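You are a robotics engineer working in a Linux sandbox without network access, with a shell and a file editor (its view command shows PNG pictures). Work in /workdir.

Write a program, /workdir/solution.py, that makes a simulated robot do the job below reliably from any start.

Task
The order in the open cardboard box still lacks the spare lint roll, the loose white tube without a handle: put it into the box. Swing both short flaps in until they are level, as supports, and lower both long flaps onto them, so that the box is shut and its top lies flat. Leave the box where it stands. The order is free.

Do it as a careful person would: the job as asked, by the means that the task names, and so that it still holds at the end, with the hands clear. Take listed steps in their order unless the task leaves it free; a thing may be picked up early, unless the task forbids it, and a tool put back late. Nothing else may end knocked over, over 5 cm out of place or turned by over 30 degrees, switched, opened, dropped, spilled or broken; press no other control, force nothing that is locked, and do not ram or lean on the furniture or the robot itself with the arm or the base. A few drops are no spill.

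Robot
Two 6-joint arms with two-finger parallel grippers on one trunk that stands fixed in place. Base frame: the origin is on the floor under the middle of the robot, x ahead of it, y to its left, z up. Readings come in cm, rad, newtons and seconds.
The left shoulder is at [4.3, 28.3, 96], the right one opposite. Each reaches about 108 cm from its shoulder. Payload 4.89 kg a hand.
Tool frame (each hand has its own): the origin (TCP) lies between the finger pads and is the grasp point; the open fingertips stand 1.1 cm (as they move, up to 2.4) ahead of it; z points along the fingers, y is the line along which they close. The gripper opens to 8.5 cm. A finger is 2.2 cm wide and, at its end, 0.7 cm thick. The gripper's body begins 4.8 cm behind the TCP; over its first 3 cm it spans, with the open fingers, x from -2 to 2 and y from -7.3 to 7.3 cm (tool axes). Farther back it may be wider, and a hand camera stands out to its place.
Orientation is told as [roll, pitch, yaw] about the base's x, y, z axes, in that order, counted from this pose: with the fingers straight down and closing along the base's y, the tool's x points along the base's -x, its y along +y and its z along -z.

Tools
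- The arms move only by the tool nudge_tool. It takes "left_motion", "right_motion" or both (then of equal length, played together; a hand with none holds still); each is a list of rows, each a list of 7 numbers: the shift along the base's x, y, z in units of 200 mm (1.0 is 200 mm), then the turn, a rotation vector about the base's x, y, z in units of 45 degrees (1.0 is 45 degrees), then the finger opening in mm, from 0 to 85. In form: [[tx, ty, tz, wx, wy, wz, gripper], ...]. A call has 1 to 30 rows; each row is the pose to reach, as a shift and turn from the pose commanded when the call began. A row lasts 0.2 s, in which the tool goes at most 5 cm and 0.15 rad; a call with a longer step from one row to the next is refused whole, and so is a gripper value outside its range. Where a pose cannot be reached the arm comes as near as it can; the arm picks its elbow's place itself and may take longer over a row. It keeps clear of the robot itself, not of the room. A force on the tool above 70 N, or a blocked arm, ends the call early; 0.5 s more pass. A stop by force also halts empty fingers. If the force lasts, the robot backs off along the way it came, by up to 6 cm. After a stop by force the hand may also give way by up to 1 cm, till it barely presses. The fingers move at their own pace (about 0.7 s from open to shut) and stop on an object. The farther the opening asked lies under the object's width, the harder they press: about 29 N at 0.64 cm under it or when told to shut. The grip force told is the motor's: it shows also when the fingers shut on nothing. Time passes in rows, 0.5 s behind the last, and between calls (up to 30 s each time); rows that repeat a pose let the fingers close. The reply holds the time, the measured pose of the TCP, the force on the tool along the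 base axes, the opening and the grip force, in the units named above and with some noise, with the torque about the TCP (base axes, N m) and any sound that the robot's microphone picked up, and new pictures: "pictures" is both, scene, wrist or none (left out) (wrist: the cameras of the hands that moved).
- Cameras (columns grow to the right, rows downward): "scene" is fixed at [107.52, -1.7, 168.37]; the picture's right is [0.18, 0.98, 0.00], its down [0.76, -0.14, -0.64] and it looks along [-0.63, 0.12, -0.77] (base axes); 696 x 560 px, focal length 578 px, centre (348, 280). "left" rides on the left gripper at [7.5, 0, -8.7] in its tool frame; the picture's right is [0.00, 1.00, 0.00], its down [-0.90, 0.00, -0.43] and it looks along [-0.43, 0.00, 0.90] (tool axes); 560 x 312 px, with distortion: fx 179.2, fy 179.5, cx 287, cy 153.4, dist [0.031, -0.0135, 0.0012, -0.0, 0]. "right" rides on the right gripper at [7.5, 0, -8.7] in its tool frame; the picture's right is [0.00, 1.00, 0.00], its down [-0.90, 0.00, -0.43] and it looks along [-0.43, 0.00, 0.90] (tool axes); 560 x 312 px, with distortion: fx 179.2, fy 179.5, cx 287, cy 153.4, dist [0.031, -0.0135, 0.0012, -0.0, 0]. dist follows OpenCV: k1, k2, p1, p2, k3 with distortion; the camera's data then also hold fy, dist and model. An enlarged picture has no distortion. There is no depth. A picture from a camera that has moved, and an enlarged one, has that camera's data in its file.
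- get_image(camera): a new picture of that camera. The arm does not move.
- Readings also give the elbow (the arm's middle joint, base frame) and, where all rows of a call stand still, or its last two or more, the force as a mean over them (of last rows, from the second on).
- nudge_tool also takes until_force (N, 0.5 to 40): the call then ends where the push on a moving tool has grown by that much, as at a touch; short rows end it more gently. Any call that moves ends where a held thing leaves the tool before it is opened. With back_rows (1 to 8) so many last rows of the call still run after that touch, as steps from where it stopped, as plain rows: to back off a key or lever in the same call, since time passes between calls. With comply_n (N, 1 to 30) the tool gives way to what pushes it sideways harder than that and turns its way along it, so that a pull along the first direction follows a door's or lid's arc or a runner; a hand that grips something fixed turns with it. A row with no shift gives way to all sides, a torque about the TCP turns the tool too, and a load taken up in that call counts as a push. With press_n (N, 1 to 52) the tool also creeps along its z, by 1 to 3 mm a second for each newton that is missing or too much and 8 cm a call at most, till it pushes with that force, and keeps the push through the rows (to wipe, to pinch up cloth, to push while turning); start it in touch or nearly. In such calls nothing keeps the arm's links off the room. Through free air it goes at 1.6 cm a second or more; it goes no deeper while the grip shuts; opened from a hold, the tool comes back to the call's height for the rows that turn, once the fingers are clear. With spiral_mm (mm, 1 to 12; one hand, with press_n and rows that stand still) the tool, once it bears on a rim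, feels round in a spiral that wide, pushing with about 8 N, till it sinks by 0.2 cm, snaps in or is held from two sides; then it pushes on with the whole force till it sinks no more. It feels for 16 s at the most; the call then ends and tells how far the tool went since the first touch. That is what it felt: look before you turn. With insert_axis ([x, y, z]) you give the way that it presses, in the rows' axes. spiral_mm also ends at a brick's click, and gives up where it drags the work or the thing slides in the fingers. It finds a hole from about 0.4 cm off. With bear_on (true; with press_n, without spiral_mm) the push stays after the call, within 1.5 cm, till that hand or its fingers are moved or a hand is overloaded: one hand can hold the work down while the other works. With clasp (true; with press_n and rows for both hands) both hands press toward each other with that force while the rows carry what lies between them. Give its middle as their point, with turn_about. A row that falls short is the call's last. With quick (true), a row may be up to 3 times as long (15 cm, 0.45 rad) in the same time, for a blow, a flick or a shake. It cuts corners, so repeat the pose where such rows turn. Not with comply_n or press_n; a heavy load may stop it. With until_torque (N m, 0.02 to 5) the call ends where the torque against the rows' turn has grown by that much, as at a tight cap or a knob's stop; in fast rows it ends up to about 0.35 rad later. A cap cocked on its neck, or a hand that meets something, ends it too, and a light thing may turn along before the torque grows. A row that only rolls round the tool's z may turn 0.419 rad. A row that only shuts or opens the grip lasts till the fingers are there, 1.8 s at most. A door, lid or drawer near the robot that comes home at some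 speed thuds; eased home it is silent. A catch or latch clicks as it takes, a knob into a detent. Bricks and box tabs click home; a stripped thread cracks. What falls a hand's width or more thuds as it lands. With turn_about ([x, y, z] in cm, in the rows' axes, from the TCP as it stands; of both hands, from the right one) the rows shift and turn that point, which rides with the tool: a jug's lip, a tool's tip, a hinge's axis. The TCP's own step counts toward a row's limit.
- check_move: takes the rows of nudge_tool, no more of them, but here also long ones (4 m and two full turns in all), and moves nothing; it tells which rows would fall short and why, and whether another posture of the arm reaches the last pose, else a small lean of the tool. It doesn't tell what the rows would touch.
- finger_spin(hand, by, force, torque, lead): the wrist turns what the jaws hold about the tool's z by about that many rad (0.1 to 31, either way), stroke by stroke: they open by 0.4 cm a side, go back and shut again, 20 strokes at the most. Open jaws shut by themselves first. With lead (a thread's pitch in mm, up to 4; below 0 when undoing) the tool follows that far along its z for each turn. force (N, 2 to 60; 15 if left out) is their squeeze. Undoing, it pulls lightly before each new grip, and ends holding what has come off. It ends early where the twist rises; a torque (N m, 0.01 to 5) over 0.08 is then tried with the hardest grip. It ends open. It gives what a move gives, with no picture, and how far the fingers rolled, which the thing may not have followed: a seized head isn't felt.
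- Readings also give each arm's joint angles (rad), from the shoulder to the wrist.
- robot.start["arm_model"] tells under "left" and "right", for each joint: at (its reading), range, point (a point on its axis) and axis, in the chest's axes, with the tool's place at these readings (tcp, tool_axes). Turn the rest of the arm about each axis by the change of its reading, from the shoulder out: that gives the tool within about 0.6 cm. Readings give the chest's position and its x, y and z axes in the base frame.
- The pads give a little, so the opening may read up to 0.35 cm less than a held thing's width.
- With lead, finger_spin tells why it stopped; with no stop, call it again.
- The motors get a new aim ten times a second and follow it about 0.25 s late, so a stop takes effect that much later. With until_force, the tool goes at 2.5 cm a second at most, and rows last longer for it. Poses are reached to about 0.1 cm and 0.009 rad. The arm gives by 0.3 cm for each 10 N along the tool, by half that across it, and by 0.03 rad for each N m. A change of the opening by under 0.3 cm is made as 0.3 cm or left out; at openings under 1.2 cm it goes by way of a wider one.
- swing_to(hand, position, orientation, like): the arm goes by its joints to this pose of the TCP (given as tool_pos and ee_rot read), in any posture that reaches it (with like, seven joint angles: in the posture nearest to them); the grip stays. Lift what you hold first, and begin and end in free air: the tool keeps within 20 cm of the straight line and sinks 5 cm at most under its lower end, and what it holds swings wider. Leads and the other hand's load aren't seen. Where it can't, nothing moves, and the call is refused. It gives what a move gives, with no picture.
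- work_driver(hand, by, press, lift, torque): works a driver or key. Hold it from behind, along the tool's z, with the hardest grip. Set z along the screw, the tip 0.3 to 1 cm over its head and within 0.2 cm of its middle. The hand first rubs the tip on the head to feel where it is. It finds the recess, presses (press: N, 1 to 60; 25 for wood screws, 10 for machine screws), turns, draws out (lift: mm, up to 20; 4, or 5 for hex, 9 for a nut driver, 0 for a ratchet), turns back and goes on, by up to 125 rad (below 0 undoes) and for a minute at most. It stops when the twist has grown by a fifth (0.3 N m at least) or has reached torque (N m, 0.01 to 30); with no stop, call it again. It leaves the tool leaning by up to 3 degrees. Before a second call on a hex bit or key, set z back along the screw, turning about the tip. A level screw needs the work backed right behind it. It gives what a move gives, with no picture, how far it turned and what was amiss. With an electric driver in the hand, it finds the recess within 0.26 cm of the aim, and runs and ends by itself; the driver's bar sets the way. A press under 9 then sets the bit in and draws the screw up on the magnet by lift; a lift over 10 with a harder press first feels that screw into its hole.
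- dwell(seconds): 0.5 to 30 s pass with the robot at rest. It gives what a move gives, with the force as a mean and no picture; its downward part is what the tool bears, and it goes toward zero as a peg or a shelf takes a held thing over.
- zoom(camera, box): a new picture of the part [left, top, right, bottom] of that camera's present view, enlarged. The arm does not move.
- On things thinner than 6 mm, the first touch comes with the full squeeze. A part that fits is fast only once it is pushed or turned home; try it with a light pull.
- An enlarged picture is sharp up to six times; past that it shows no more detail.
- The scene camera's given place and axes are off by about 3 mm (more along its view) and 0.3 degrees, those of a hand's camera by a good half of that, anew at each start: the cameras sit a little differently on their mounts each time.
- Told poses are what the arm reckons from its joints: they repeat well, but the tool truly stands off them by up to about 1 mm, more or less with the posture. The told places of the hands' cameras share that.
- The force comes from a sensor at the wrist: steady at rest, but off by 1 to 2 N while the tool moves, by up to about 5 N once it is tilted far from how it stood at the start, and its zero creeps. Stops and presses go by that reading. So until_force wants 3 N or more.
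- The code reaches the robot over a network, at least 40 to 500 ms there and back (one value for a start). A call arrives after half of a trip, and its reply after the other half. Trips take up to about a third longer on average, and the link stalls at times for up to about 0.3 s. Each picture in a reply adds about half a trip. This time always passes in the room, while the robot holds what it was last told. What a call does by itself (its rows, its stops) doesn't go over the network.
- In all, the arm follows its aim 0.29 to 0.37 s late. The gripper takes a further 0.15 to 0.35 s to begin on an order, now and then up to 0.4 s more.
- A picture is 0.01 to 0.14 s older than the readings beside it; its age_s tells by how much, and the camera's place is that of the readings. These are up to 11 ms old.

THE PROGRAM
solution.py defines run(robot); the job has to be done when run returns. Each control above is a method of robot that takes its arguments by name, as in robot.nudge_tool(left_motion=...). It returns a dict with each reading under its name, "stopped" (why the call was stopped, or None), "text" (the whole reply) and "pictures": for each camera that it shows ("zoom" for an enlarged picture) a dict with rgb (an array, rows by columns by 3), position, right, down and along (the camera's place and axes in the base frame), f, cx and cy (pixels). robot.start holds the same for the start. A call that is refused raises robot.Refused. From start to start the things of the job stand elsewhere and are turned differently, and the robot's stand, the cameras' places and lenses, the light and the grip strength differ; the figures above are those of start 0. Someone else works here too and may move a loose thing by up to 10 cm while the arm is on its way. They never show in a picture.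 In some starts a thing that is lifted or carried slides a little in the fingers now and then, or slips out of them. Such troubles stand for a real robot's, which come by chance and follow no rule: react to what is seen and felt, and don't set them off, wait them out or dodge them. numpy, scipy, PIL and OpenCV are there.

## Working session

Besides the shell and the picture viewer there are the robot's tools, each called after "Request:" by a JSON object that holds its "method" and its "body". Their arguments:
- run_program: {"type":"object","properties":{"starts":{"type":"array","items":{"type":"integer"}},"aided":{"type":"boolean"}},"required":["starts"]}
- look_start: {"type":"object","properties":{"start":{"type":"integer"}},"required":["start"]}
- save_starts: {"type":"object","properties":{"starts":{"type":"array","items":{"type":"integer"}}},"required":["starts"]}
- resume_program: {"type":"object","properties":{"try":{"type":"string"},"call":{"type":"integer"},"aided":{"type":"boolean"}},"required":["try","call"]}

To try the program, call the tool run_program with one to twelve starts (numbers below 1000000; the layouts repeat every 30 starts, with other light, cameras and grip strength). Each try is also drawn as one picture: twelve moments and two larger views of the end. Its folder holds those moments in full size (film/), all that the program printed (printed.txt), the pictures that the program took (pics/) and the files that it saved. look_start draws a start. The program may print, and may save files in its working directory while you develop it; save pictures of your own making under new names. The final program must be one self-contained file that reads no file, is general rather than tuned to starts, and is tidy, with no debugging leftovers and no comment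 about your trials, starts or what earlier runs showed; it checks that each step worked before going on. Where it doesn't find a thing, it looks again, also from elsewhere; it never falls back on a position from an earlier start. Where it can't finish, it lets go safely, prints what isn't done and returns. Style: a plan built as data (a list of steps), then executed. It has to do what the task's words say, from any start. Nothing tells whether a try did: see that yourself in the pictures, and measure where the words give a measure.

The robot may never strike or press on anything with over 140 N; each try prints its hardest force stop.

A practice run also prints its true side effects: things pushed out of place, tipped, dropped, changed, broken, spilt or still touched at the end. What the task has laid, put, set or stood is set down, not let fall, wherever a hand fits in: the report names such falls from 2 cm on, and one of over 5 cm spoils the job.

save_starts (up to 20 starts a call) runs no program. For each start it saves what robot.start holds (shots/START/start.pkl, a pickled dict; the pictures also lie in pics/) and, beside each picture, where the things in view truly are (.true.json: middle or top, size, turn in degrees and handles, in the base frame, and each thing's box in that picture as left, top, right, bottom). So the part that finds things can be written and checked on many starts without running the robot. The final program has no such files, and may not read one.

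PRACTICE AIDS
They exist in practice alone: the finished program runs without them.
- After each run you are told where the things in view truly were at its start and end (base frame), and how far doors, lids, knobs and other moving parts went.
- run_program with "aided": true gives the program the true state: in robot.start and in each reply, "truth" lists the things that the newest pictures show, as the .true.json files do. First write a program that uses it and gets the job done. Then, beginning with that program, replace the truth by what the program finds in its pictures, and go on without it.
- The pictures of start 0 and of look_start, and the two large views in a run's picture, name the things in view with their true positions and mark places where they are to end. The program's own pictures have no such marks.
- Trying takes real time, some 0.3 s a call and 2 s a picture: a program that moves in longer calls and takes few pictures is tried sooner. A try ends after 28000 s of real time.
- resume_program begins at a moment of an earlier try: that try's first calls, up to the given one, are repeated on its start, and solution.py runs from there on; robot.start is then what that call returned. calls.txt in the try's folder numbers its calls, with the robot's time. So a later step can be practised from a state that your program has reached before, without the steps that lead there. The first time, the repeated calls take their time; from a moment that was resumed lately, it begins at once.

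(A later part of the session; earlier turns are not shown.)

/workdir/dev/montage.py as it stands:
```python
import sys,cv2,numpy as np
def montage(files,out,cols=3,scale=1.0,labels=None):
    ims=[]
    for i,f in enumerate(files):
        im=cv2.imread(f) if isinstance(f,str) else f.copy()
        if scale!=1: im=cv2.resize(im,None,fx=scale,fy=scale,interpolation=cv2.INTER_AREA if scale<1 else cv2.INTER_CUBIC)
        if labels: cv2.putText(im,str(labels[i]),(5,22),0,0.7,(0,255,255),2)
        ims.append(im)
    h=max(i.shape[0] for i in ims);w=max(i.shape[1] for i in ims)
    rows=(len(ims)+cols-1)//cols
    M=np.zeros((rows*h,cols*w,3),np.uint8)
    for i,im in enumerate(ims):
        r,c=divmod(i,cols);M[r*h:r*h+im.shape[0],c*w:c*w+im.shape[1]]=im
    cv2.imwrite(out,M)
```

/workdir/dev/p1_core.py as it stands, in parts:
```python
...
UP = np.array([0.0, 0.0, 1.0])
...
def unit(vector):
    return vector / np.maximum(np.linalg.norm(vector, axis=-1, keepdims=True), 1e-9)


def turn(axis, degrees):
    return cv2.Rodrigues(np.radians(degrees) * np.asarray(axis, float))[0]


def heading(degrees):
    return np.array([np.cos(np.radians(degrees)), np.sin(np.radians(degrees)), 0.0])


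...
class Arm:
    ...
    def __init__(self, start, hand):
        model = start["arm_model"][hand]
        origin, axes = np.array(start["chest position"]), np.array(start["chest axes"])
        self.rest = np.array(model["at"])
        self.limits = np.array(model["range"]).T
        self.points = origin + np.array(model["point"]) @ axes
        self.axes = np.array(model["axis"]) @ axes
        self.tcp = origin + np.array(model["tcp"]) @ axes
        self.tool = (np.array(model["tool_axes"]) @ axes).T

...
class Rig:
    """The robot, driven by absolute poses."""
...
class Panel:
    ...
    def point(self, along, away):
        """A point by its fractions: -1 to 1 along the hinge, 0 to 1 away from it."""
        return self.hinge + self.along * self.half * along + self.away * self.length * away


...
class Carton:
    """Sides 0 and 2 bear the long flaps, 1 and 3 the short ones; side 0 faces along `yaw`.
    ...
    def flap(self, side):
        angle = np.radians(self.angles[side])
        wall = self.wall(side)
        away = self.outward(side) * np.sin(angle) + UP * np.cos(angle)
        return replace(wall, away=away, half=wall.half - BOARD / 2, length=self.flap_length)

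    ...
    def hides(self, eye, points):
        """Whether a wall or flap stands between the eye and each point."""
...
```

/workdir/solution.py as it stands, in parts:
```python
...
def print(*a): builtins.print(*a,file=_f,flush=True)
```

Request:
{"method": "run_program", "body": {"starts": [1,2,3,5,6,7,9,11], "aided": true}}

```text
start 1: the program ran to its end; ended at 159 s after 59 calls; force stops 0; side effects: none; picture: runs/005_start1/film.png
truly, at the start (base frame, cm): spare lint roll middle [73.6, -33.3, 79.0], turned 13.0 degrees; carton top [64.0, 12.0, 74.6], turned -90.0 degrees; dispatch carton left flap middle [64.0, 33.1, 102.5], turned to 7.0 degrees (shut -90.0, open 60.0); dispatch carton right flap middle [64.0, -8.9, 102.6], turned to 5.0 degrees (shut -90.0, open 60.0); dispatch carton back flap middle [80.2, 12.0, 103.0], turned to 4.0 degrees (shut -90.0, open 60.0); dispatch carton front flap middle [47.5, 12.0, 103.0], turned to 6.0 degrees (shut -90.0, open 60.0)
truly, at the end (base frame, cm): dispatch carton left flap middle [64.0, 24.3, 94.8], turned to -90.0 degrees (shut -90.0, open 60.0); dispatch carton right flap middle [64.0, -0.4, 94.8], turned to -90.0 degrees (shut -90.0, open 60.0); dispatch carton back flap middle [71.9, 12.0, 95.2], turned to -90.0 degrees (shut -90.0, open 60.0); dispatch carton front flap middle [56.1, 12.0, 95.2], turned to -90.0 degrees (shut -90.0, open 60.0)
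truly, parts that move: dispatch carton left flap turns from -90 (shut) to 60 (open) degrees: 7 at the start, -90 to 7 on the way, -90 at the end; dispatch carton right flap turns from -90 (shut) to 60 (open) degrees: 5 at the start, -90 to 5 on the way, -90 at the end; dispatch carton back flap turns from -90 (shut) to 60 (open) degrees: 4 at the start, -90 to 4 on the way, -90 at the end; dispatch carton front flap turns from -90 (shut) to 60 (open) degrees: 6 at the start, -90 to 6.1 on the way, -90 at the end; kitchen scale tare button slides from 0 (shut) to 2 (open) mm: -0 at the start, -0 to -0 on the way, -0 at the end

start 2: the program ran to its end; ended at 147 s after 59 calls; force stops 0; side effects: none; picture: runs/005_start2/film.png
truly, at the start (base frame, cm): spare lint roll middle [66.7, -49.3, 79.0], turned 160.0 degrees; carton top [59.0, 7.0, 74.6], turned -90.0 degrees; dispatch carton left flap middle [59.0, 28.1, 102.5], turned to 7.0 degrees (shut -90.0, open 60.0); dispatch carton right flap middle [59.0, -13.9, 102.6], turned to 5.0 degrees (shut -90.0, open 60.0); dispatch carton back flap middle [75.2, 7.0, 103.0], turned to 4.0 degrees (shut -90.0, open 60.0); dispatch carton front flap middle [42.5, 7.0, 103.0], turned to 6.0 degrees (shut -90.0, open 60.0)
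truly, at the end (base frame, cm): dispatch carton left flap middle [59.0, 19.3, 94.8], turned to -90.0 degrees (shut -90.0, open 60.0); dispatch carton right flap middle [59.0, -5.4, 94.8], turned to -90.0 degrees (shut -90.0, open 60.0); dispatch carton back flap middle [66.9, 7.0, 95.2], turned to -90.0 degrees (shut -90.0, open 60.0); dispatch carton front flap middle [51.1, 7.0, 95.2], turned to -90.0 degrees (shut -90.0, open 60.0)
truly, parts that move: dispatch carton left flap turns from -90 (shut) to 60 (open) degrees: 7 at the start, -90 to 7 on the way, -90 at the end; dispatch carton right flap turns from -90 (shut) to 60 (open) degrees: 5 at the start, -90 to 5 on the way, -90 at the end; dispatch carton back flap turns from -90 (shut) to 60 (open) degrees: 4 at the start, -90 to 4 on the way, -90 at the end; dispatch carton front flap turns from -90 (shut) to 60 (open) degrees: 6 at the start, -90 to 6.1 on the way, -90 at the end; kitchen scale tare button slides from 0 (shut) to 2 (open) mm: -0 at the start, -0 to -0 on the way, -0 at the end

start 3: the program ran to its end; ended at 163 s after 75 calls; force stops 0; side effects: none; picture: runs/005_start3/film.png
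truly, at the start (base frame, cm): spare lint roll middle [64.9, -48.1, 79.0], turned 175.0 degrees; carton top [59.0, 17.0, 74.6], turned -90.0 degrees; dispatch carton left flap middle [59.0, 38.1, 102.5], turned to 7.0 degrees (shut -90.0, open 60.0); dispatch carton right flap middle [59.0, -3.9, 102.6], turned to 5.0 degrees (shut -90.0, open 60.0); dispatch carton back flap middle [75.2, 17.0, 103.0], turned to 4.0 degrees (shut -90.0, open 60.0); dispatch carton front flap middle [42.5, 17.0, 103.0], turned to 6.0 degrees (shut -90.0, open 60.0)
truly, at the end (base frame, cm): dispatch carton left flap middle [59.0, 29.3, 94.8], turned to -90.0 degrees (shut -90.0, open 60.0); dispatch carton right flap middle [59.0, 4.6, 94.8], turned to -90.0 degrees (shut -90.0, open 60.0); dispatch carton back flap middle [66.9, 17.0, 95.2], turned to -90.0 degrees (shut -90.0, open 60.0); dispatch carton front flap middle [51.1, 17.0, 95.2], turned to -90.0 degrees (shut -90.0, open 60.0)
truly, parts that move: dispatch carton left flap turns from -90 (shut) to 60 (open) degrees: 7 at the start, -90 to 7 on the way, -90 at the end; dispatch carton right flap turns from -90 (shut) to 60 (open) degrees: 5 at the start, -90 to 5 on the way, -90 at the end; dispatch carton back flap turns from -90 (shut) to 60 (open) degrees: 4 at the start, -90 to 4 on the way, -90 at the end; dispatch carton front flap turns from -90 (shut) to 60 (open) degrees: 6 at the start, -90 to 6.1 on the way, -90 at the end; kitchen scale tare button slides from 0 (shut) to 2 (open) mm: -0 at the start, -0 to -0 on the way, -0 at the end

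start 5: the program ran to its end; ended at 143 s after 59 calls; force stops 0; side effects: none; picture: runs/005_start5/film.png
truly, at the start (base frame, cm): spare lint roll middle [71.4, -53.0, 79.0], turned 157.0 degrees; carton top [64.0, 12.0, 74.6], turned -90.0 degrees; dispatch carton left flap middle [64.0, 33.2, 102.5], turned to 7.0 degrees (shut -90.0, open 60.0); dispatch carton right flap middle [64.0, -8.9, 102.6], turned to 5.0 degrees (shut -90.0, open 60.0); dispatch carton back flap middle [80.2, 12.0, 103.0], turned to 4.0 degrees (shut -90.0, open 60.0); dispatch carton front flap middle [47.5, 12.0, 103.0], turned to 6.0 degrees (shut -90.0, open 60.0)
truly, at the end (base frame, cm): dispatch carton left flap middle [64.0, 24.3, 94.8], turned to -90.0 degrees (shut -90.0, open 60.0); dispatch carton right flap middle [64.0, -0.4, 94.8], turned to -90.0 degrees (shut -90.0, open 60.0); dispatch carton back flap middle [71.9, 12.0, 95.2], turned to -90.0 degrees (shut -90.0, open 60.0); dispatch carton front flap middle [56.1, 12.0, 95.2], turned to -90.0 degrees (shut -90.0, open 60.0)
truly, parts that move: dispatch carton left flap turns from -90 (shut) to 60 (open) degrees: 7 at the start, -90 to 7 on the way, -90 at the end; dispatch carton right flap turns from -90 (shut) to 60 (open) degrees: 5 at the start, -90 to 5 on the way, -90 at the end; dispatch carton back flap turns from -90 (shut) to 60 (open) degrees: 4 at the start, -90 to 4 on the way, -90 at the end; dispatch carton front flap turns from -90 (shut) to 60 (open) degrees: 6 at the start, -90 to 6.1 on the way, -90 at the end; kitchen scale tare button slides from 0 (shut) to 2 (open) mm: -0 at the start, -0 to -0 on the way, -0 at the end

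start 6: the program ran to its end; ended at 137 s after 59 calls; force stops 0; side effects: none; picture: runs/005_start6/film.png
truly, at the start (base frame, cm): spare lint roll middle [56.2, -45.8, 79.0], turned -71.0 degrees; dispatch carton left flap middle [64.0, 33.1, 102.5], turned to 7.0 degrees (shut -90.0, open 60.0); dispatch carton right flap middle [64.0, -8.9, 102.6], turned to 5.0 degrees (shut -90.0, open 60.0); dispatch carton back flap middle [80.2, 12.0, 103.0], turned to 4.0 degrees (shut -90.0, open 60.0); dispatch carton front flap middle [47.5, 12.0, 103.0], turned to 6.0 degrees (shut -90.0, open 60.0)
truly, at the end (base frame, cm): dispatch carton left flap middle [64.0, 24.3, 94.8], turned to -90.0 degrees (shut -90.0, open 60.0); dispatch carton right flap middle [64.0, -0.4, 94.8], turned to -90.0 degrees (shut -90.0, open 60.0); dispatch carton back flap middle [71.9, 12.0, 95.2], turned to -90.0 degrees (shut -90.0, open 60.0); dispatch carton front flap middle [56.1, 12.0, 95.2], turned to -90.0 degrees (shut -90.0, open 60.0)
truly, parts that move: dispatch carton left flap turns from -90 (shut) to 60 (open) degrees: 7 at the start, -90 to 7 on the way, -90 at the end; dispatch carton right flap turns from -90 (shut) to 60 (open) degrees: 5 at the start, -90 to 5 on the way, -90 at the end; dispatch carton back flap turns from -90 (shut) to 60 (open) degrees: 4 at the start, -90 to 4 on the way, -90 at the end; dispatch carton front flap turns from -90 (shut) to 60 (open) degrees: 6 at the start, -90 to 6.1 on the way, -90 at the end; kitchen scale tare button slides from 0 (shut) to 2 (open) mm: -0 at the start, -0 to -0 on the way, -0 at the end

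start 7: the program ran to its end; ended at 166 s after 59 calls; force stops 0; side effects: none; picture: runs/005_start7/film.png
truly, at the start (base frame, cm): spare lint roll middle [69.3, -43.3, 79.0], turned 76.0 degrees; carton top [59.0, 7.0, 74.6], turned -90.0 degrees; dispatch carton left flap middle [59.0, 28.2, 102.5], turned to 7.0 degrees (shut -90.0, open 60.0); dispatch carton right flap middle [59.0, -13.9, 102.6], turned to 5.0 degrees (shut -90.0, open 60.0); dispatch carton back flap middle [75.2, 7.0, 103.0], turned to 4.0 degrees (shut -90.0, open 60.0); dispatch carton front flap middle [42.5, 7.0, 103.0], turned to 6.0 degrees (shut -90.0, open 60.0)
truly, at the end (base frame, cm): dispatch carton left flap middle [59.0, 19.3, 94.8], turned to -90.0 degrees (shut -90.0, open 60.0); dispatch carton right flap middle [59.0, -5.4, 94.8], turned to -90.0 degrees (shut -90.0, open 60.0); dispatch carton back flap middle [66.9, 7.0, 95.2], turned to -90.0 degrees (shut -90.0, open 60.0); dispatch carton front flap middle [51.1, 7.0, 95.2], turned to -90.0 degrees (shut -90.0, open 60.0)
truly, parts that move: dispatch carton left flap turns from -90 (shut) to 60 (open) degrees: 7 at the start, -90 to 7 on the way, -90 at the end; dispatch carton right flap turns from -90 (shut) to 60 (open) degrees: 5 at the start, -90 to 5 on the way, -90 at the end; dispatch carton back flap turns from -90 (shut) to 60 (open) degrees: 4 at the start, -90 to 4 on the way, -90 at the end; dispatch carton front flap turns from -90 (shut) to 60 (open) degrees: 6 at the start, -90 to 6.1 on the way, -90 at the end; kitchen scale tare button slides from 0 (shut) to 2 (open) mm: -0 at the start, -0 to -0 on the way, -0 at the end; sticky roll turns from 0 (shut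) to 360 (open) degrees: -5.9 at the start, -5.9 to -5.9 on the way, -5.9 at the end

start 9: the program ran to its end; ended at 148 s after 59 calls; force stops 0; side effects: none; picture: runs/005_start9/film.png
truly, at the start (base frame, cm): spare lint roll middle [52.4, -22.0, 79.0], turned -35.0 degrees; carton top [59.0, 17.0, 74.6], turned -90.0 degrees; dispatch carton left flap middle [59.0, 38.1, 102.5], turned to 7.0 degrees (shut -90.0, open 60.0); dispatch carton right flap middle [59.0, -3.9, 102.6], turned to 5.0 degrees (shut -90.0, open 60.0); dispatch carton back flap middle [75.2, 17.0, 103.0], turned to 4.0 degrees (shut -90.0, open 60.0); dispatch carton front flap middle [42.5, 17.0, 103.0], turned to 6.0 degrees (shut -90.0, open 60.0)
truly, at the end (base frame, cm): dispatch carton left flap middle [59.0, 29.3, 94.8], turned to -90.0 degrees (shut -90.0, open 60.0); dispatch carton right flap middle [59.0, 4.6, 94.8], turned to -90.0 degrees (shut -90.0, open 60.0); dispatch carton back flap middle [66.9, 17.0, 95.2], turned to -90.0 degrees (shut -90.0, open 60.0); dispatch carton front flap middle [51.1, 17.0, 95.2], turned to -90.0 degrees (shut -90.0, open 60.0)
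truly, parts that move: dispatch carton left flap turns from -90 (shut) to 60 (open) degrees: 7 at the start, -90 to 7 on the way, -90 at the end; dispatch carton right flap turns from -90 (shut) to 60 (open) degrees: 5 at the start, -90 to 5 on the way, -90 at the end; dispatch carton back flap turns from -90 (shut) to 60 (open) degrees: 4 at the start, -90 to 4 on the way, -90 at the end; dispatch carton front flap turns from -90 (shut) to 60 (open) degrees: 6 at the start, -90 to 6.1 on the way, -90 at the end; kitchen scale tare button slides from 0 (shut) to 2 (open) mm: -0 at the start, -0 to -0 on the way, -0 at the end

start 11: the program ran to its end; ended at 136 s after 59 calls; force stops 0; side effects: none; picture: runs/005_start11/film.png
truly, at the start (base frame, cm): spare lint roll middle [73.8, -35.5, 79.0], turned -61.0 degrees; carton top [59.0, 17.0, 74.6], turned -90.0 degrees; dispatch carton left flap middle [59.0, 38.1, 102.5], turned to 7.0 degrees (shut -90.0, open 60.0); dispatch carton right flap middle [59.0, -3.9, 102.6], turned to 5.0 degrees (shut -90.0, open 60.0); dispatch carton back flap middle [75.2, 17.0, 103.0], turned to 4.0 degrees (shut -90.0, open 60.0); dispatch carton front flap middle [42.5, 17.0, 103.0], turned to 6.0 degrees (shut -90.0, open 60.0)
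truly, at the end (base frame, cm): dispatch carton left flap middle [59.0, 29.3, 94.8], turned to -90.0 degrees (shut -90.0, open 60.0); dispatch carton right flap middle [59.0, 4.6, 94.8], turned to -90.0 degrees (shut -90.0, open 60.0); dispatch carton back flap middle [66.9, 17.0, 95.2], turned to -90.0 degrees (shut -90.0, open 60.0); dispatch carton front flap middle [51.1, 17.0, 95.2], turned to -90.0 degrees (shut -90.0, open 60.0)
truly, parts that move: dispatch carton left flap turns from -90 (shut) to 60 (open) degrees: 7 at the start, -90 to 7 on the way, -90 at the end; dispatch carton right flap turns from -90 (shut) to 60 (open) degrees: 5 at the start, -90 to 5 on the way, -90 at the end; dispatch carton back flap turns from -90 (shut) to 60 (open) degrees: 4 at the start, -90 to 4 on the way, -90 at the end; dispatch carton front flap turns from -90 (shut) to 60 (open) degrees: 6 at the start, -90 to 6.1 on the way, -90 at the end; kitchen scale tare button slides from 0 (shut) to 2 (open) mm: -0 at the start, -0 to -0 on the way, -0 at the end
```

```bash
cd /workdir; for d in runs/005*; do echo == $d; grep -v -e '^fold.*True' -e '^{' $d/out.txt | cut -c1-150; done; grep -h ^fold runs/005*/out.txt | awk '{printf "%s %s %s %.2f; ",$2,$3,$4,$NF}'
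```

```text
== runs/005_start1
grasp (3.0, 0, 0)
grip 4.29 10.5 48.6
place (np.float64(1.8356928717785022), 6, 4, -45)
lift 52.4 4.29 10.2 [ 73.58 -33.3  107.12] [ 0.  0. -3.] 0
carry 58.3 4.29 10.2 [ 63.95  12.02 107.2 ] [-0.1 -0.  -3. ] 0
lower 62.4 4.29 10.6 [70.02 15.97 88.98] [-0.  0. -3.] 0
touch True [70.03 16.02 84.46]
== runs/005_start11
grasp (3.0, 0, 0)
grip 4.28 9.8 39.0
place (np.float64(2.9295163737614076), 6, 6, -45)
lift 42.1 4.25 11.3 [ 73.73 -35.48 107.23] [-0. -0. -3.] 0
carry 47.0 4.25 11.3 [ 59.04  17.05 107.12] [-0.   0.1 -3. ] 0
lower 49.5 4.25 11.2 [64.99 22.93 89.04] [ 0.   0.1 -3. ] 0
touch True [65.02 22.9  84.44]
== runs/005_start2
grasp (3.0, 0, 0)
grip 4.33 9.1 43.7
place (np.float64(3.3141050563136982), 4, 6, 0)
lift 47.1 4.33 8.9 [ 66.72 -49.37 107.14] [-0. -0. -3.] 1
carry 53.1 4.33 8.6 [ 58.95   7.07 107.16] [ 0.  -0.1 -3.1] 0
lower 56.4 4.33 8.7 [63.06 13.03 89.02] [ 0.  -0.  -3.1] 0
touch True [63.08 13.06 84.92]
== runs/005_start3
grasp (3.0, 0, 0)
grip 4.28 13.5 41.5
place (np.float64(2.9342975416887533), 4, 6, 0)
   stop: lift 44.6 stopped in row 9 (right hand): the held thing left the tool; the commanded pose is now the measured one
    lift heard: thud
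lift 44.6 3.96 0.2 [ 64.92 -48.06 105.73] [  0.1  -0.  -26.7] 0
grasp (3.0, 0, 0)
grip 4.28 11.1 61.5
place (np.float64(2.9342975416887533), 4, 6, 0)
lift 64.8 4.28 11.6 [ 64.94 -48.05 107.11] [-0.  -0.1 -3.6] 0
carry 70.8 4.28 11.3 [ 58.98  17.01 107.21] [-0.1 -0.  -3.6] 0
lower 73.8 4.28 11.7 [63.01 22.95 89.  ] [-0.  -0.1 -3.6] 0
touch True [63.01 22.97 84.96]
== runs/005_start5
grasp (3.0, 0, 0)
grip 4.32 10.5 42.0
place (np.float64(1.835918695651889), 6, 4, -45)
lift 45.2 4.32 10.1 [ 71.34 -52.98 107.14] [-0.  -0.  -3.1] 0
carry 51.1 4.32 10.5 [ 64.06  12.03 107.17] [-0.1  0.1 -3.1] 1
lower 54.0 4.32 10.5 [70.01 15.99 89.03] [-0.   0.  -3.1] 0
touch True [70.02 15.98 84.54]
    placed heard: thud
== runs/005_start6
grasp (3.0, 0, 0)
grip 4.32 10.6 40.4
place (np.float64(1.83481974814447), 6, 4, -45)
lift 43.4 4.32 10.1 [ 56.2  -45.78 107.16] [-0.1 -0.  -3.1] 1
carry 48.6 4.32 10.7 [ 64.02  11.96 107.21] [-0.1  0.  -3. ] 0
lower 51.3 4.32 10.2 [70.02 15.99 88.99] [-0.  0. -3.] 0
touch True [69.99 16.01 84.51]
== runs/005_start7
grasp (3.0, 0, 0)
grip 4.28 10.6 49.2
place (np.float64(3.3200877005105003), 4, 6, 0)
lift 53.3 4.28 10.2 [ 69.29 -43.29 107.12] [-0.1 -0.  -3.1] 0
carry 59.9 4.28 9.8 [ 59.     7.03 107.16] [-0.1 -0.  -3.1] 0
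lower 64.2 4.28 10.2 [62.99 12.92 88.98] [ 0.  -0.  -3.1] 0
touch True [63.01 12.91 84.51]
== runs/005_start9
grasp (3.0, 0, 0)
grip 4.4 7.9 42.7
place (np.float64(2.9253192799266032), 6, 6, -45)
lift 46.4 4.4 7.8 [ 52.38 -22.   107.14] [-0.1  0.  -3. ] 0
carry 51.9 4.4 8.3 [ 58.91  16.99 107.19] [-0.   0.  -3.1] 1
lower 55.2 4.4 8.0 [65.08 23.03 89.01] [-0.1  0.1 -3.1] 0
touch True [65.1  22.98 84.52]
    fold1 heard: thud
right right 0 0.17; left left 0 0.20; back left 20 0.55; front left 0 0.20; right right 0 0.15; left left 0 0.11; back left 10 0.26; front left 0 0.10; right right 0 0.22; left left 0 0.21; back left 10 0.36; front left 0 0.17; right right 0 0.13; left left 0 0.21; back left 10 0.37; front left 0 0.17; right right 0 0.19; left left 0 0.14; back left 20 0.49; front left 0 0.14; right right 0 0.14; left left 0 0.17; back left 20 0.48; front left 0 0.13; right right 0 0.14; left left 0 0.21; back left 10 0.39; front left 0 0.17; right right 0 0.18; left left 0 0.21; back left 10 0.37; front left 0 0.16; 
```

```bash
cd /workdir; cat > dev/sheet.py <<'E'
import sys,pickle;sys.path.insert(0,'dev')
from montage import *
run=sys.argv[1];tags=sys.argv[2].split(',')
L=pickle.load(open(f'runs/{run}/log.pkl','rb'))
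ims=[];lab=[]
for e in L:
    for c,p in e['pictures'].items():
        if c!='scene' and (e['tag'] in tags or e['tag']+':'+c[0] in tags): ims.append(p['rgb'][...,::-1].copy());lab.append(e['tag']+' '+c)
montage(ims,'pics/m0.png',3,1.0,lab)
E
python3 dev/sheet.py 005_start5 parked,fold3:r,above,hover,at,gripped,placed,fold1:l,fold0:l,fold2
```

```text
(no output)
```

View /workdir/pics/m0.png

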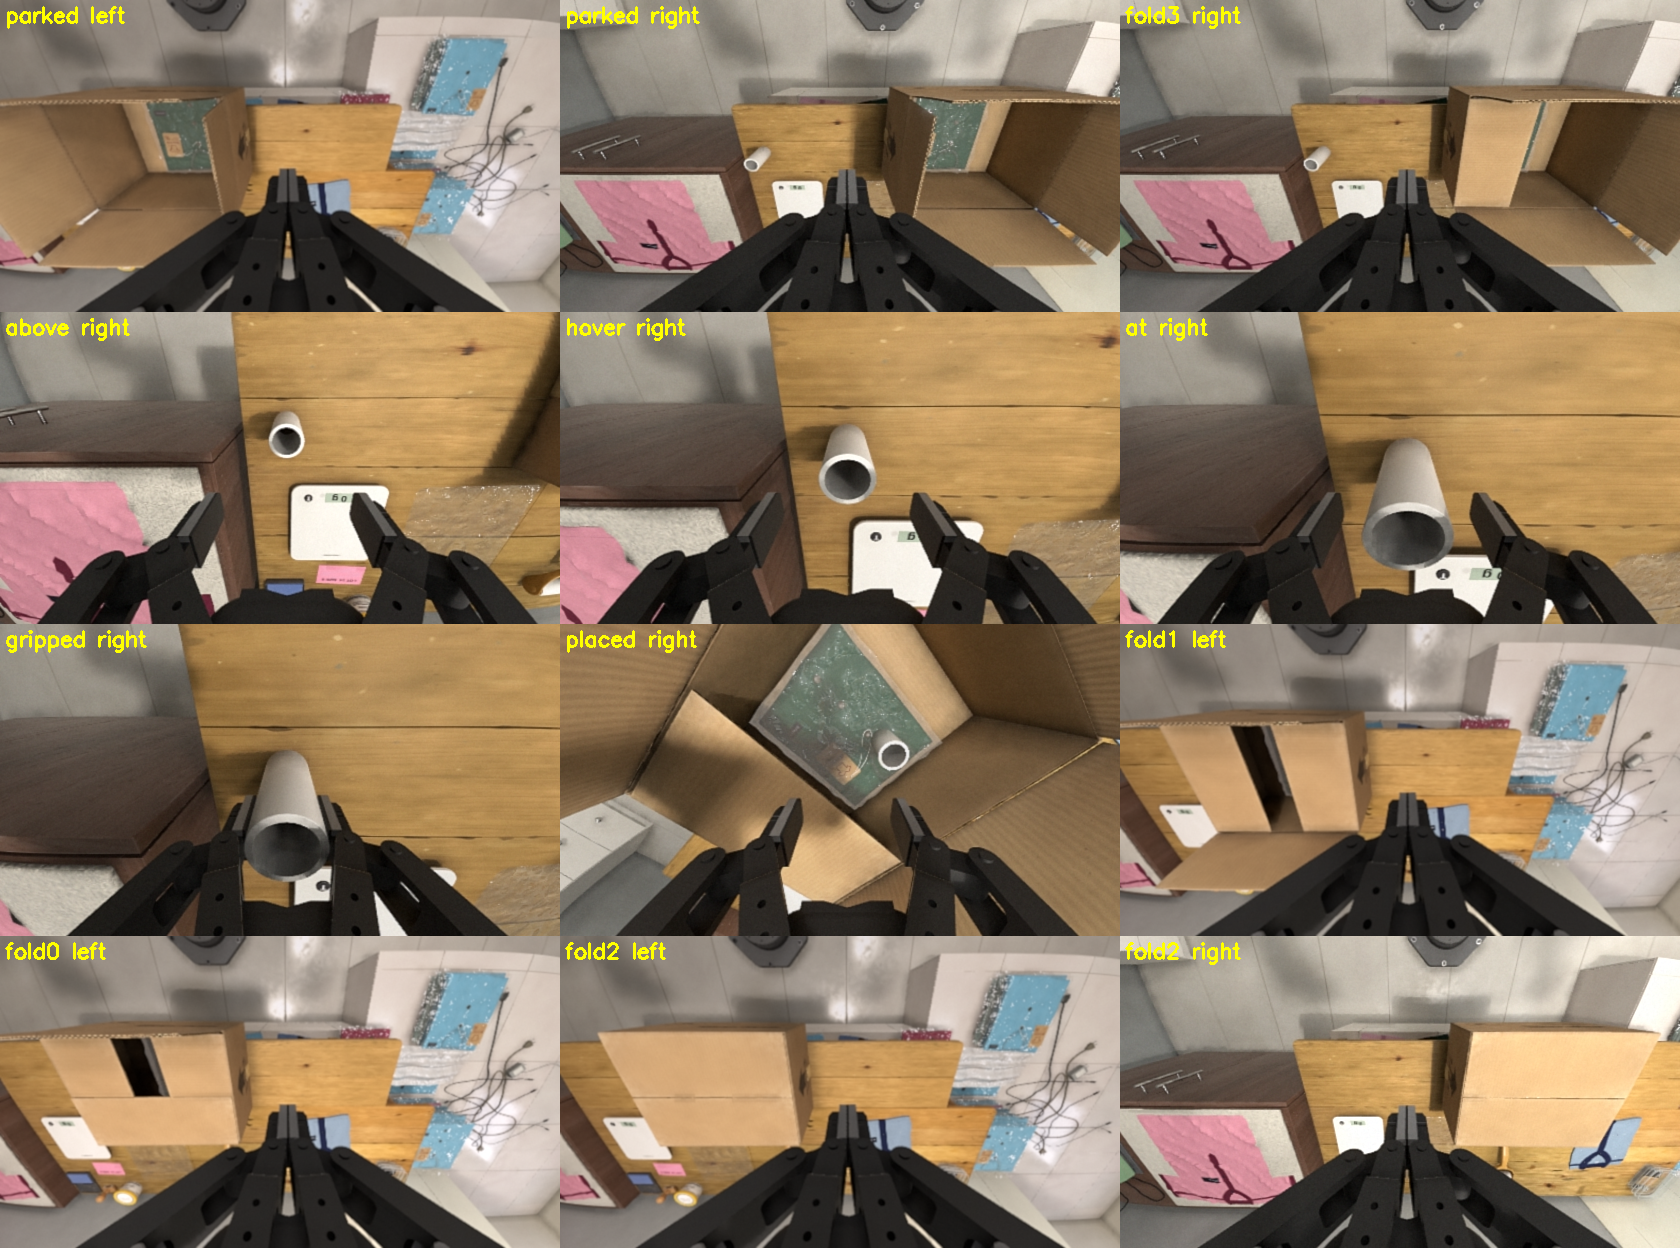

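```bash
cd /workdir; cat > dev/p2_view.py <<'E'
# ---------------------------------------------------------------- seeing

class View:
    """One picture, freed of distortion, with its camera and the part that the robot leaves free."""

    DIRECTIONS = 16

    def __init__(self, picture, robot_balls):
        self.eye = np.array(picture["position"], float)
        self.axes = np.array([picture["right"], picture["down"], picture["along"]], float)
        self.focal = np.array([picture["f"], picture.get("fy", picture["f"])], float)
        self.centre = np.array([picture["cx"], picture["cy"]], float) - 0.5
        rgb = np.asarray(picture["rgb"], np.float32)
        free = np.ones(rgb.shape[:2], np.uint8)
        if picture.get("dist") is not None:
            matrix = np.diag([*self.focal, 1.0])
            matrix[:2, 2] = self.centre
            rgb, free = (cv2.undistort(image, matrix, np.array(picture["dist"], float))
                         for image in (rgb, free))
        self.colour = np.log(cv2.GaussianBlur(rgb, (0, 0), 0.8) + 12)
        free[self.covered_by(robot_balls, free.shape)] = 0
        self.free = cv2.erode(free, np.ones((5, 5), np.uint8), borderValue=0) > 0

    def covered_by(self, balls, shape):
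        pixels = np.dstack(np.meshgrid(np.arange(shape[1]), np.arange(shape[0])))
        rays = unit(np.dstack([(pixels - self.centre) / self.focal, np.ones(shape)])) @ self.axes
        rays, covered = rays.reshape(-1, 3), np.zeros(shape[0] * shape[1], bool)
        for *centre, radius in balls:
            distance = np.linalg.norm(centre - self.eye)
            if distance > radius:
                covered |= rays @ (centre - self.eye) > np.sqrt(distance ** 2 - radius ** 2)
        return covered.reshape(shape)

    def project(self, points):
        """The points' pixels, and the pixels to a cm there."""
        local = (points - self.eye) @ self.axes.T
        depth = np.maximum(local[..., 2:], 0.01)
        return self.centre + self.focal * local[..., :2] / depth, self.focal[0] / depth[..., 0]

    def index(self, pixels):
        columns = np.clip(pixels[..., 0] + 0.5, 0, self.free.shape[1] - 1).astype(int)
        rows = np.clip(pixels[..., 1] + 0.5, 0, self.free.shape[0] - 1).astype(int)
        return rows, columns

    def shows(self, points, carton):
        return self.free[self.index(self.project(points)[0])] & ~carton.hides(self.eye, points)

    def read(self, image, points):
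        return sample(image, self.project(points)[0])

    @cached_property
    def tint(self):
        """How far from grey each pixel is."""
        return self.colour.max(axis=2) - self.colour.min(axis=2)

    @cached_property
    def whiteness(self):
        return self.colour.min(axis=2) - self.tint

    @cached_property
    def edge_distances(self):
        """For each direction, each pixel's distance from a long edge that runs that way."""
        dx, dy = (cv2.Sobel(self.colour, cv2.CV_32F, *order) for order in ((1, 0), (0, 1)))
        edges = cv2.Canny(np.int16(1000 * dx), np.int16(1000 * dy), 200, 450, L2gradient=True) > 0
        xx, xy, yy = (cv2.GaussianBlur((a * b).sum(axis=2), (0, 0), 2.0)
                      for a, b in ((dx, dx), (dx, dy), (dy, dy)))
        course = np.arctan2(2 * xy, xx - yy) / 2 + np.pi / 2
        maps = []
        for angle in np.arange(self.DIRECTIONS) * np.pi / self.DIRECTIONS:
            chosen = edges & self.free & (np.abs(np.sin(course - angle)) < 0.2)
            _, labels, stats, _ = cv2.connectedComponentsWithStats(np.uint8(chosen))
            chosen &= stats[labels, cv2.CC_STAT_AREA] >= 10
            maps.append(cv2.distanceTransform(np.uint8(~chosen), cv2.DIST_L2, 3))
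        return np.minimum(maps, 1000)

    def edge_evidence(self, points, direction):
        """Near 1 where the picture shows an edge through a point along that direction."""
        pixels, scale = self.project(points)
        run = self.project(points + direction)[0] - pixels
        kind = np.rint(np.arctan2(run[..., 1], run[..., 0]) / np.pi * self.DIRECTIONS).astype(int)
        rows, columns = self.index(pixels)
        miss = self.edge_distances[kind % self.DIRECTIONS, rows, columns] / scale
        return np.where(self.free[rows, columns], np.exp(-(miss / 1.5) ** 2), 0.3)


def sample(image, pixels):
    return ndimage.map_coordinates(image, [pixels[..., 1], pixels[..., 0]], order=1, mode="nearest")


def peaks(scored, apart, count):
    """The best of (score, place, thing) whose places lie at least `apart` from each other."""
    kept = []
    for _, place, thing in sorted(scored, key=lambda entry: -entry[0]):
        if all(np.linalg.norm(place - other) >= apart for other, _ in kept):
            kept.append((place, thing))
            if len(kept) == count:
                break
    return [thing for _, thing in kept]


E
cat > dev/p3_carton.py <<'E'
# ---------------------------------------------------------------- finding the carton

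def carton_guesses(views):
    """Coarse places at which the views show both the hinges and the top edges of an open carton."""
    cell, scored = 2.0, []
    across, heights = np.arange(-60, 61, cell), np.arange(76, 128, cell)
    lattice = np.stack(np.meshgrid(across, across, heights, indexing="ij"), axis=-1)
    nominal = Carton()
    for yaw in range(-90, 90, 6):
        grid = lattice @ turn(UP, yaw).T + [60.0, 0.0, 0.0]
        score = np.zeros(grid.shape[:-1])
        for kind in (0, 1):
            evidence = sum(view.edge_evidence(grid, heading(yaw + 90 - 90 * kind)) for view in views)
            lines = ndimage.uniform_filter1d(evidence, int(nominal.flap(kind).half / cell) * 2 + 1,
                                             axis=1 - kind, mode="constant")
            for side, away in product((kind, kind + 2), (0, 1)):
                offset = nominal.flap(side).point(0, away) / cell
                score += (1 + away) * ndimage.shift(lines, -offset, order=1)
        for _ in range(3):
            best = np.unravel_index(score.argmax(), score.shape)
            scored.append((score[best], np.r_[grid[best], yaw / 4], Carton(*grid[best], yaw)))
            score[np.linalg.norm(grid - grid[best], axis=-1) < 4] = 0
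    return peaks(scored, 4.0, 5)


def edge_pieces(panels):
    """Both ends of short pieces along the panels' borders."""
    corners = np.array([[panel.point(*corner) for corner in ((-1, 0), (-1, 1), (1, 1), (1, 0))]
                        for panel in panels])
    first, last = corners.reshape(-1, 1, 3), np.roll(corners, -1, axis=1).reshape(-1, 1, 3)
    marks = first + (last - first) * np.linspace(0.03, 0.97, 7)[:, None]
    return np.stack([marks[:, :-1], marks[:, 1:]], axis=2).reshape(-1, 2, 3)


def match_edges(view, carton, pieces, reach):
    """Looks to either side of each piece, up to `reach` cm, for an edge in the picture.

    Returns which pieces are in view, which found an edge, its pixel, and the pieces' normals.
    """
    ends, scale = view.project(pieces)
    run = ends[:, 1] - ends[:, 0]
    normals = unit(run)[:, ::-1] * [1, -1]
    seen = view.shows(pieces, carton).all(axis=1) & (np.linalg.norm(run, axis=1) > 4)
    offsets = np.arange(-16.0, 17.0)
    stations = ends[:, :1] + run[:, None] * np.linspace(0, 1, 9)[:, None]
    pixels = stations[:, :, None] + normals[:, None, None] * offsets[:, None]
    profiles = np.array([sample(view.colour[..., c], pixels).mean(axis=1) for c in range(3)])
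    slope = np.abs(np.gradient(profiles, axis=2)).max(axis=0)
    span = np.maximum(reach * scale.mean(axis=1), 1.5)[:, None]
    crests = (slope == ndimage.maximum_filter1d(slope, 3)) & (slope > 0.025) & (np.abs(offsets) <= span)
    merit = crests * np.minimum(slope, 0.1) * np.exp(-(offsets / span) ** 2)
    found = ends.mean(axis=1) + normals * offsets[merit.argmax(axis=1), None]
    return seen, seen & crests.any(axis=1), found, normals


def edge_support(views, carton, panels):
    """The share of the panels' visible borders that lie on edges in the pictures."""
    pieces = edge_pieces(panels)
    matches = [match_edges(view, carton, pieces, 0.4) for view in views]
    return sum(match[1].sum() for match in matches) / (3 + sum(match[0].sum() for match in matches))


def fit_carton(views, carton, leeway):
    """Moves the carton's model onto the edges; `leeway` is how far each measure is in doubt."""
    def build(values):
        return Carton(*values[:8], tuple(values[8:]))

    def misses(values):
        middles = edge_pieces(build(values).panels).mean(axis=1)
        parts = [((view.project(middles)[0] - found) * normals).sum(axis=1)[hit]
                 for view, (_, hit, found, normals) in zip(views, matches)]
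        return np.concatenate(parts + [(values - prior) / leeway])

    prior = values = np.array([carton.x, carton.y, carton.rim, carton.yaw, carton.width,
                               carton.length, carton.depth, carton.flap_length, *carton.angles])
    for reach in (2.0, 1.2, 0.7, 0.5):
        pieces = edge_pieces(carton.panels)
        matches = [match_edges(view, carton, pieces, reach) for view in views]
        values = least_squares(misses, values, loss="soft_l1", max_nfev=6).x
        carton = build(values)
    return carton


FIT_PLACE = np.array([3, 3, 3, 6] + [0.02] * 4 + [1] * 4)
FIT_ALL = np.array([3, 3, 3, 6] + [0.5] * 4 + [5] * 4)


def find_carton(views):
    """The open carton, or None."""
    fits = [fit_carton(views, guess, FIT_PLACE) for guess in carton_guesses(views)]
    best = max(fits, key=lambda fit: edge_support(views, fit, fit.panels))
    best = fit_carton(views, best, FIT_ALL)
    return best if edge_support(views, best, best.panels) > 0.6 else None


E
cat > dev/common.py <<'E'
import pickle,json,glob,sys,time,types,numpy as np,cv2
from montage import montage
import os
src=''.join(open(f).read() for f in sorted(glob.glob('/workdir/dev/p[0-9]_*.py')))
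S=types.ModuleType('S');sys.modules['S']=S;exec(compile(src,'S','exec'),S.__dict__)
NAMES=['back','left','front','right']
def true_carton(T):
    p=np.array([T[n+' flap']['pivot'] for n in NAMES]); c=p.mean(0); d=p[1]-p[3]
    return S.Carton(c[0],c[1],p[0][2],np.degrees(np.arctan2(-d[0],d[1])),angles=tuple(T[n+' flap']['now'] for n in NAMES))
class Fake:
    def __init__(s,st): s.start=st
def shot(i):
    d=pickle.load(open(f'/workdir/shots/{i}/start.pkl','rb'));T={}
    for c in ['scene','left','right']:
        for t in json.load(open(f'/workdir/shots/{i}/pics/000_{c}.true.json'))['things']: T[t['name'].replace('dispatch carton ','')]=t
    rig=S.Rig(Fake(d))
    return [rig.view(d['pictures'][c]) for c in ('scene','left','right')],T
def groups(run,tags=None):
    L=pickle.load(open(run+'/log.pkl','rb'));out=[]
    for e in L:
        key=(e['tag'],tuple(np.round(np.array(e['state']['left_tool_pos']+e['state']['right_tool_pos']))))
        if not out or out[-1][0]!=key: out.append([key,[]])
        out[-1][1].append(e)
    for key,es in out:
        if tags and key[0] not in tags: continue
        V={}
        for e in es:
            rig=S.Rig(Fake(e['state']))
            for c,p in e['pictures'].items(): V[c]=rig.view(p)
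        yield key[0],V,es[-1]['truth'],es[-1]['state']
def img(v,k=1):
    im=np.clip(np.exp(v.colour)-12,0,255)[...,::-1].astype(np.uint8).copy(); im[~v.free]=im[~v.free]//2+np.array([60,0,0],np.uint8); return im
def draw(v,c,im=None,col=(0,255,0)):
    im=img(v) if im is None else im
    P=S.edge_pieces(c.panels);seen,hit,_,_=S.match_edges(v,c,P,.4)
    for p,s,h in zip(v.project(P)[0],seen,hit):
        if s: cv2.line(im,tuple(np.int32(p[0]*16)),tuple(np.int32(p[1]*16)),col if h else (0,0,255),1,cv2.LINE_AA,4)
    return im
def vec(c): return np.array([c.x,c.y,c.rim,c.yaw,c.width,c.length,c.table,c.flap_length,*c.angles])
np.set_printoptions(precision=2,suppress=True,linewidth=200,legacy='1.25')
E
cat > dev/t_carton.py <<'E'
from common import *
ims=[]
for i in map(int,sys.argv[1:]):
    t=time.time();V,T=shot(i);tc=true_carton(T);t1=time.time()
    G=S.carton_guesses(V);t2=time.time()
    F=[S.fit_carton(V,g,S.FIT_PLACE) for g in G];sup=[S.edge_support(V,f,f.panels) for f in F]
    c=S.fit_carton(V,F[int(np.argmax(sup))],S.FIT_ALL)
    print(i,(vec(G[0])-vec(tc))[:4].round(0),np.array(sup),(vec(c)-vec(tc)).round(1),round(S.edge_support(V,c,c.panels),2),'%.1f %.1f %.1f'%(t1-t,t2-t1,time.time()-t2),flush=True)
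    if len(ims)<6: ims+=[draw(v,c) for v in V]
montage(ims,'/workdir/pics/m0.png',3,0.8)
E
python3 dev/t_carton.py 13 2 0 1 4
```

```text
13 [-1.  0. -1.  0.] [0.81 0.48 0.36 0.37 0.51] [-0.2 -0.1 -1.   0.1  0.2  0.8 -1.1  0.2 -0.4  0.3 -0.4 -1.5] 0.82 0.2 2.6 1.2
2 [-1. -1.  1.  0.] [0.86 0.5  0.36 0.47 0.43] [-0.3 -0.1  0.2  0.  -0.1 -0.1  0.3 -0.   1.  -0.8  0.3  0.5] 0.87 0.1 2.7 1.3
0 [1. 0. 1. 0.] [0.84 0.51 0.59 0.44 0.45] [ 0.2  0.5 -0.2 -0.2  0.3 -0.2 -0.   0.1  1.  -0.7 -1.2  0.2] 0.84 0.1 2.7 1.3
1 [0. 0. 1. 0.] [0.74 0.49 0.54 0.37 0.35] [ 0.3  0.3  0.2 -0.4  0.2 -0.4  0.9  0.1  0.3  1.2 -0.1  1.9] 0.82 0.1 2.7 1.2
4 [ 0.  1. -1.  0.] [0.87 0.48 0.53 0.35 0.87] [ 0.3  0.1 -0.2 -0.4  0.3  0.3 -0.6  0.1  0.6 -1.   0.7  0.7] 0.89 0.1 2.6 1.3
```

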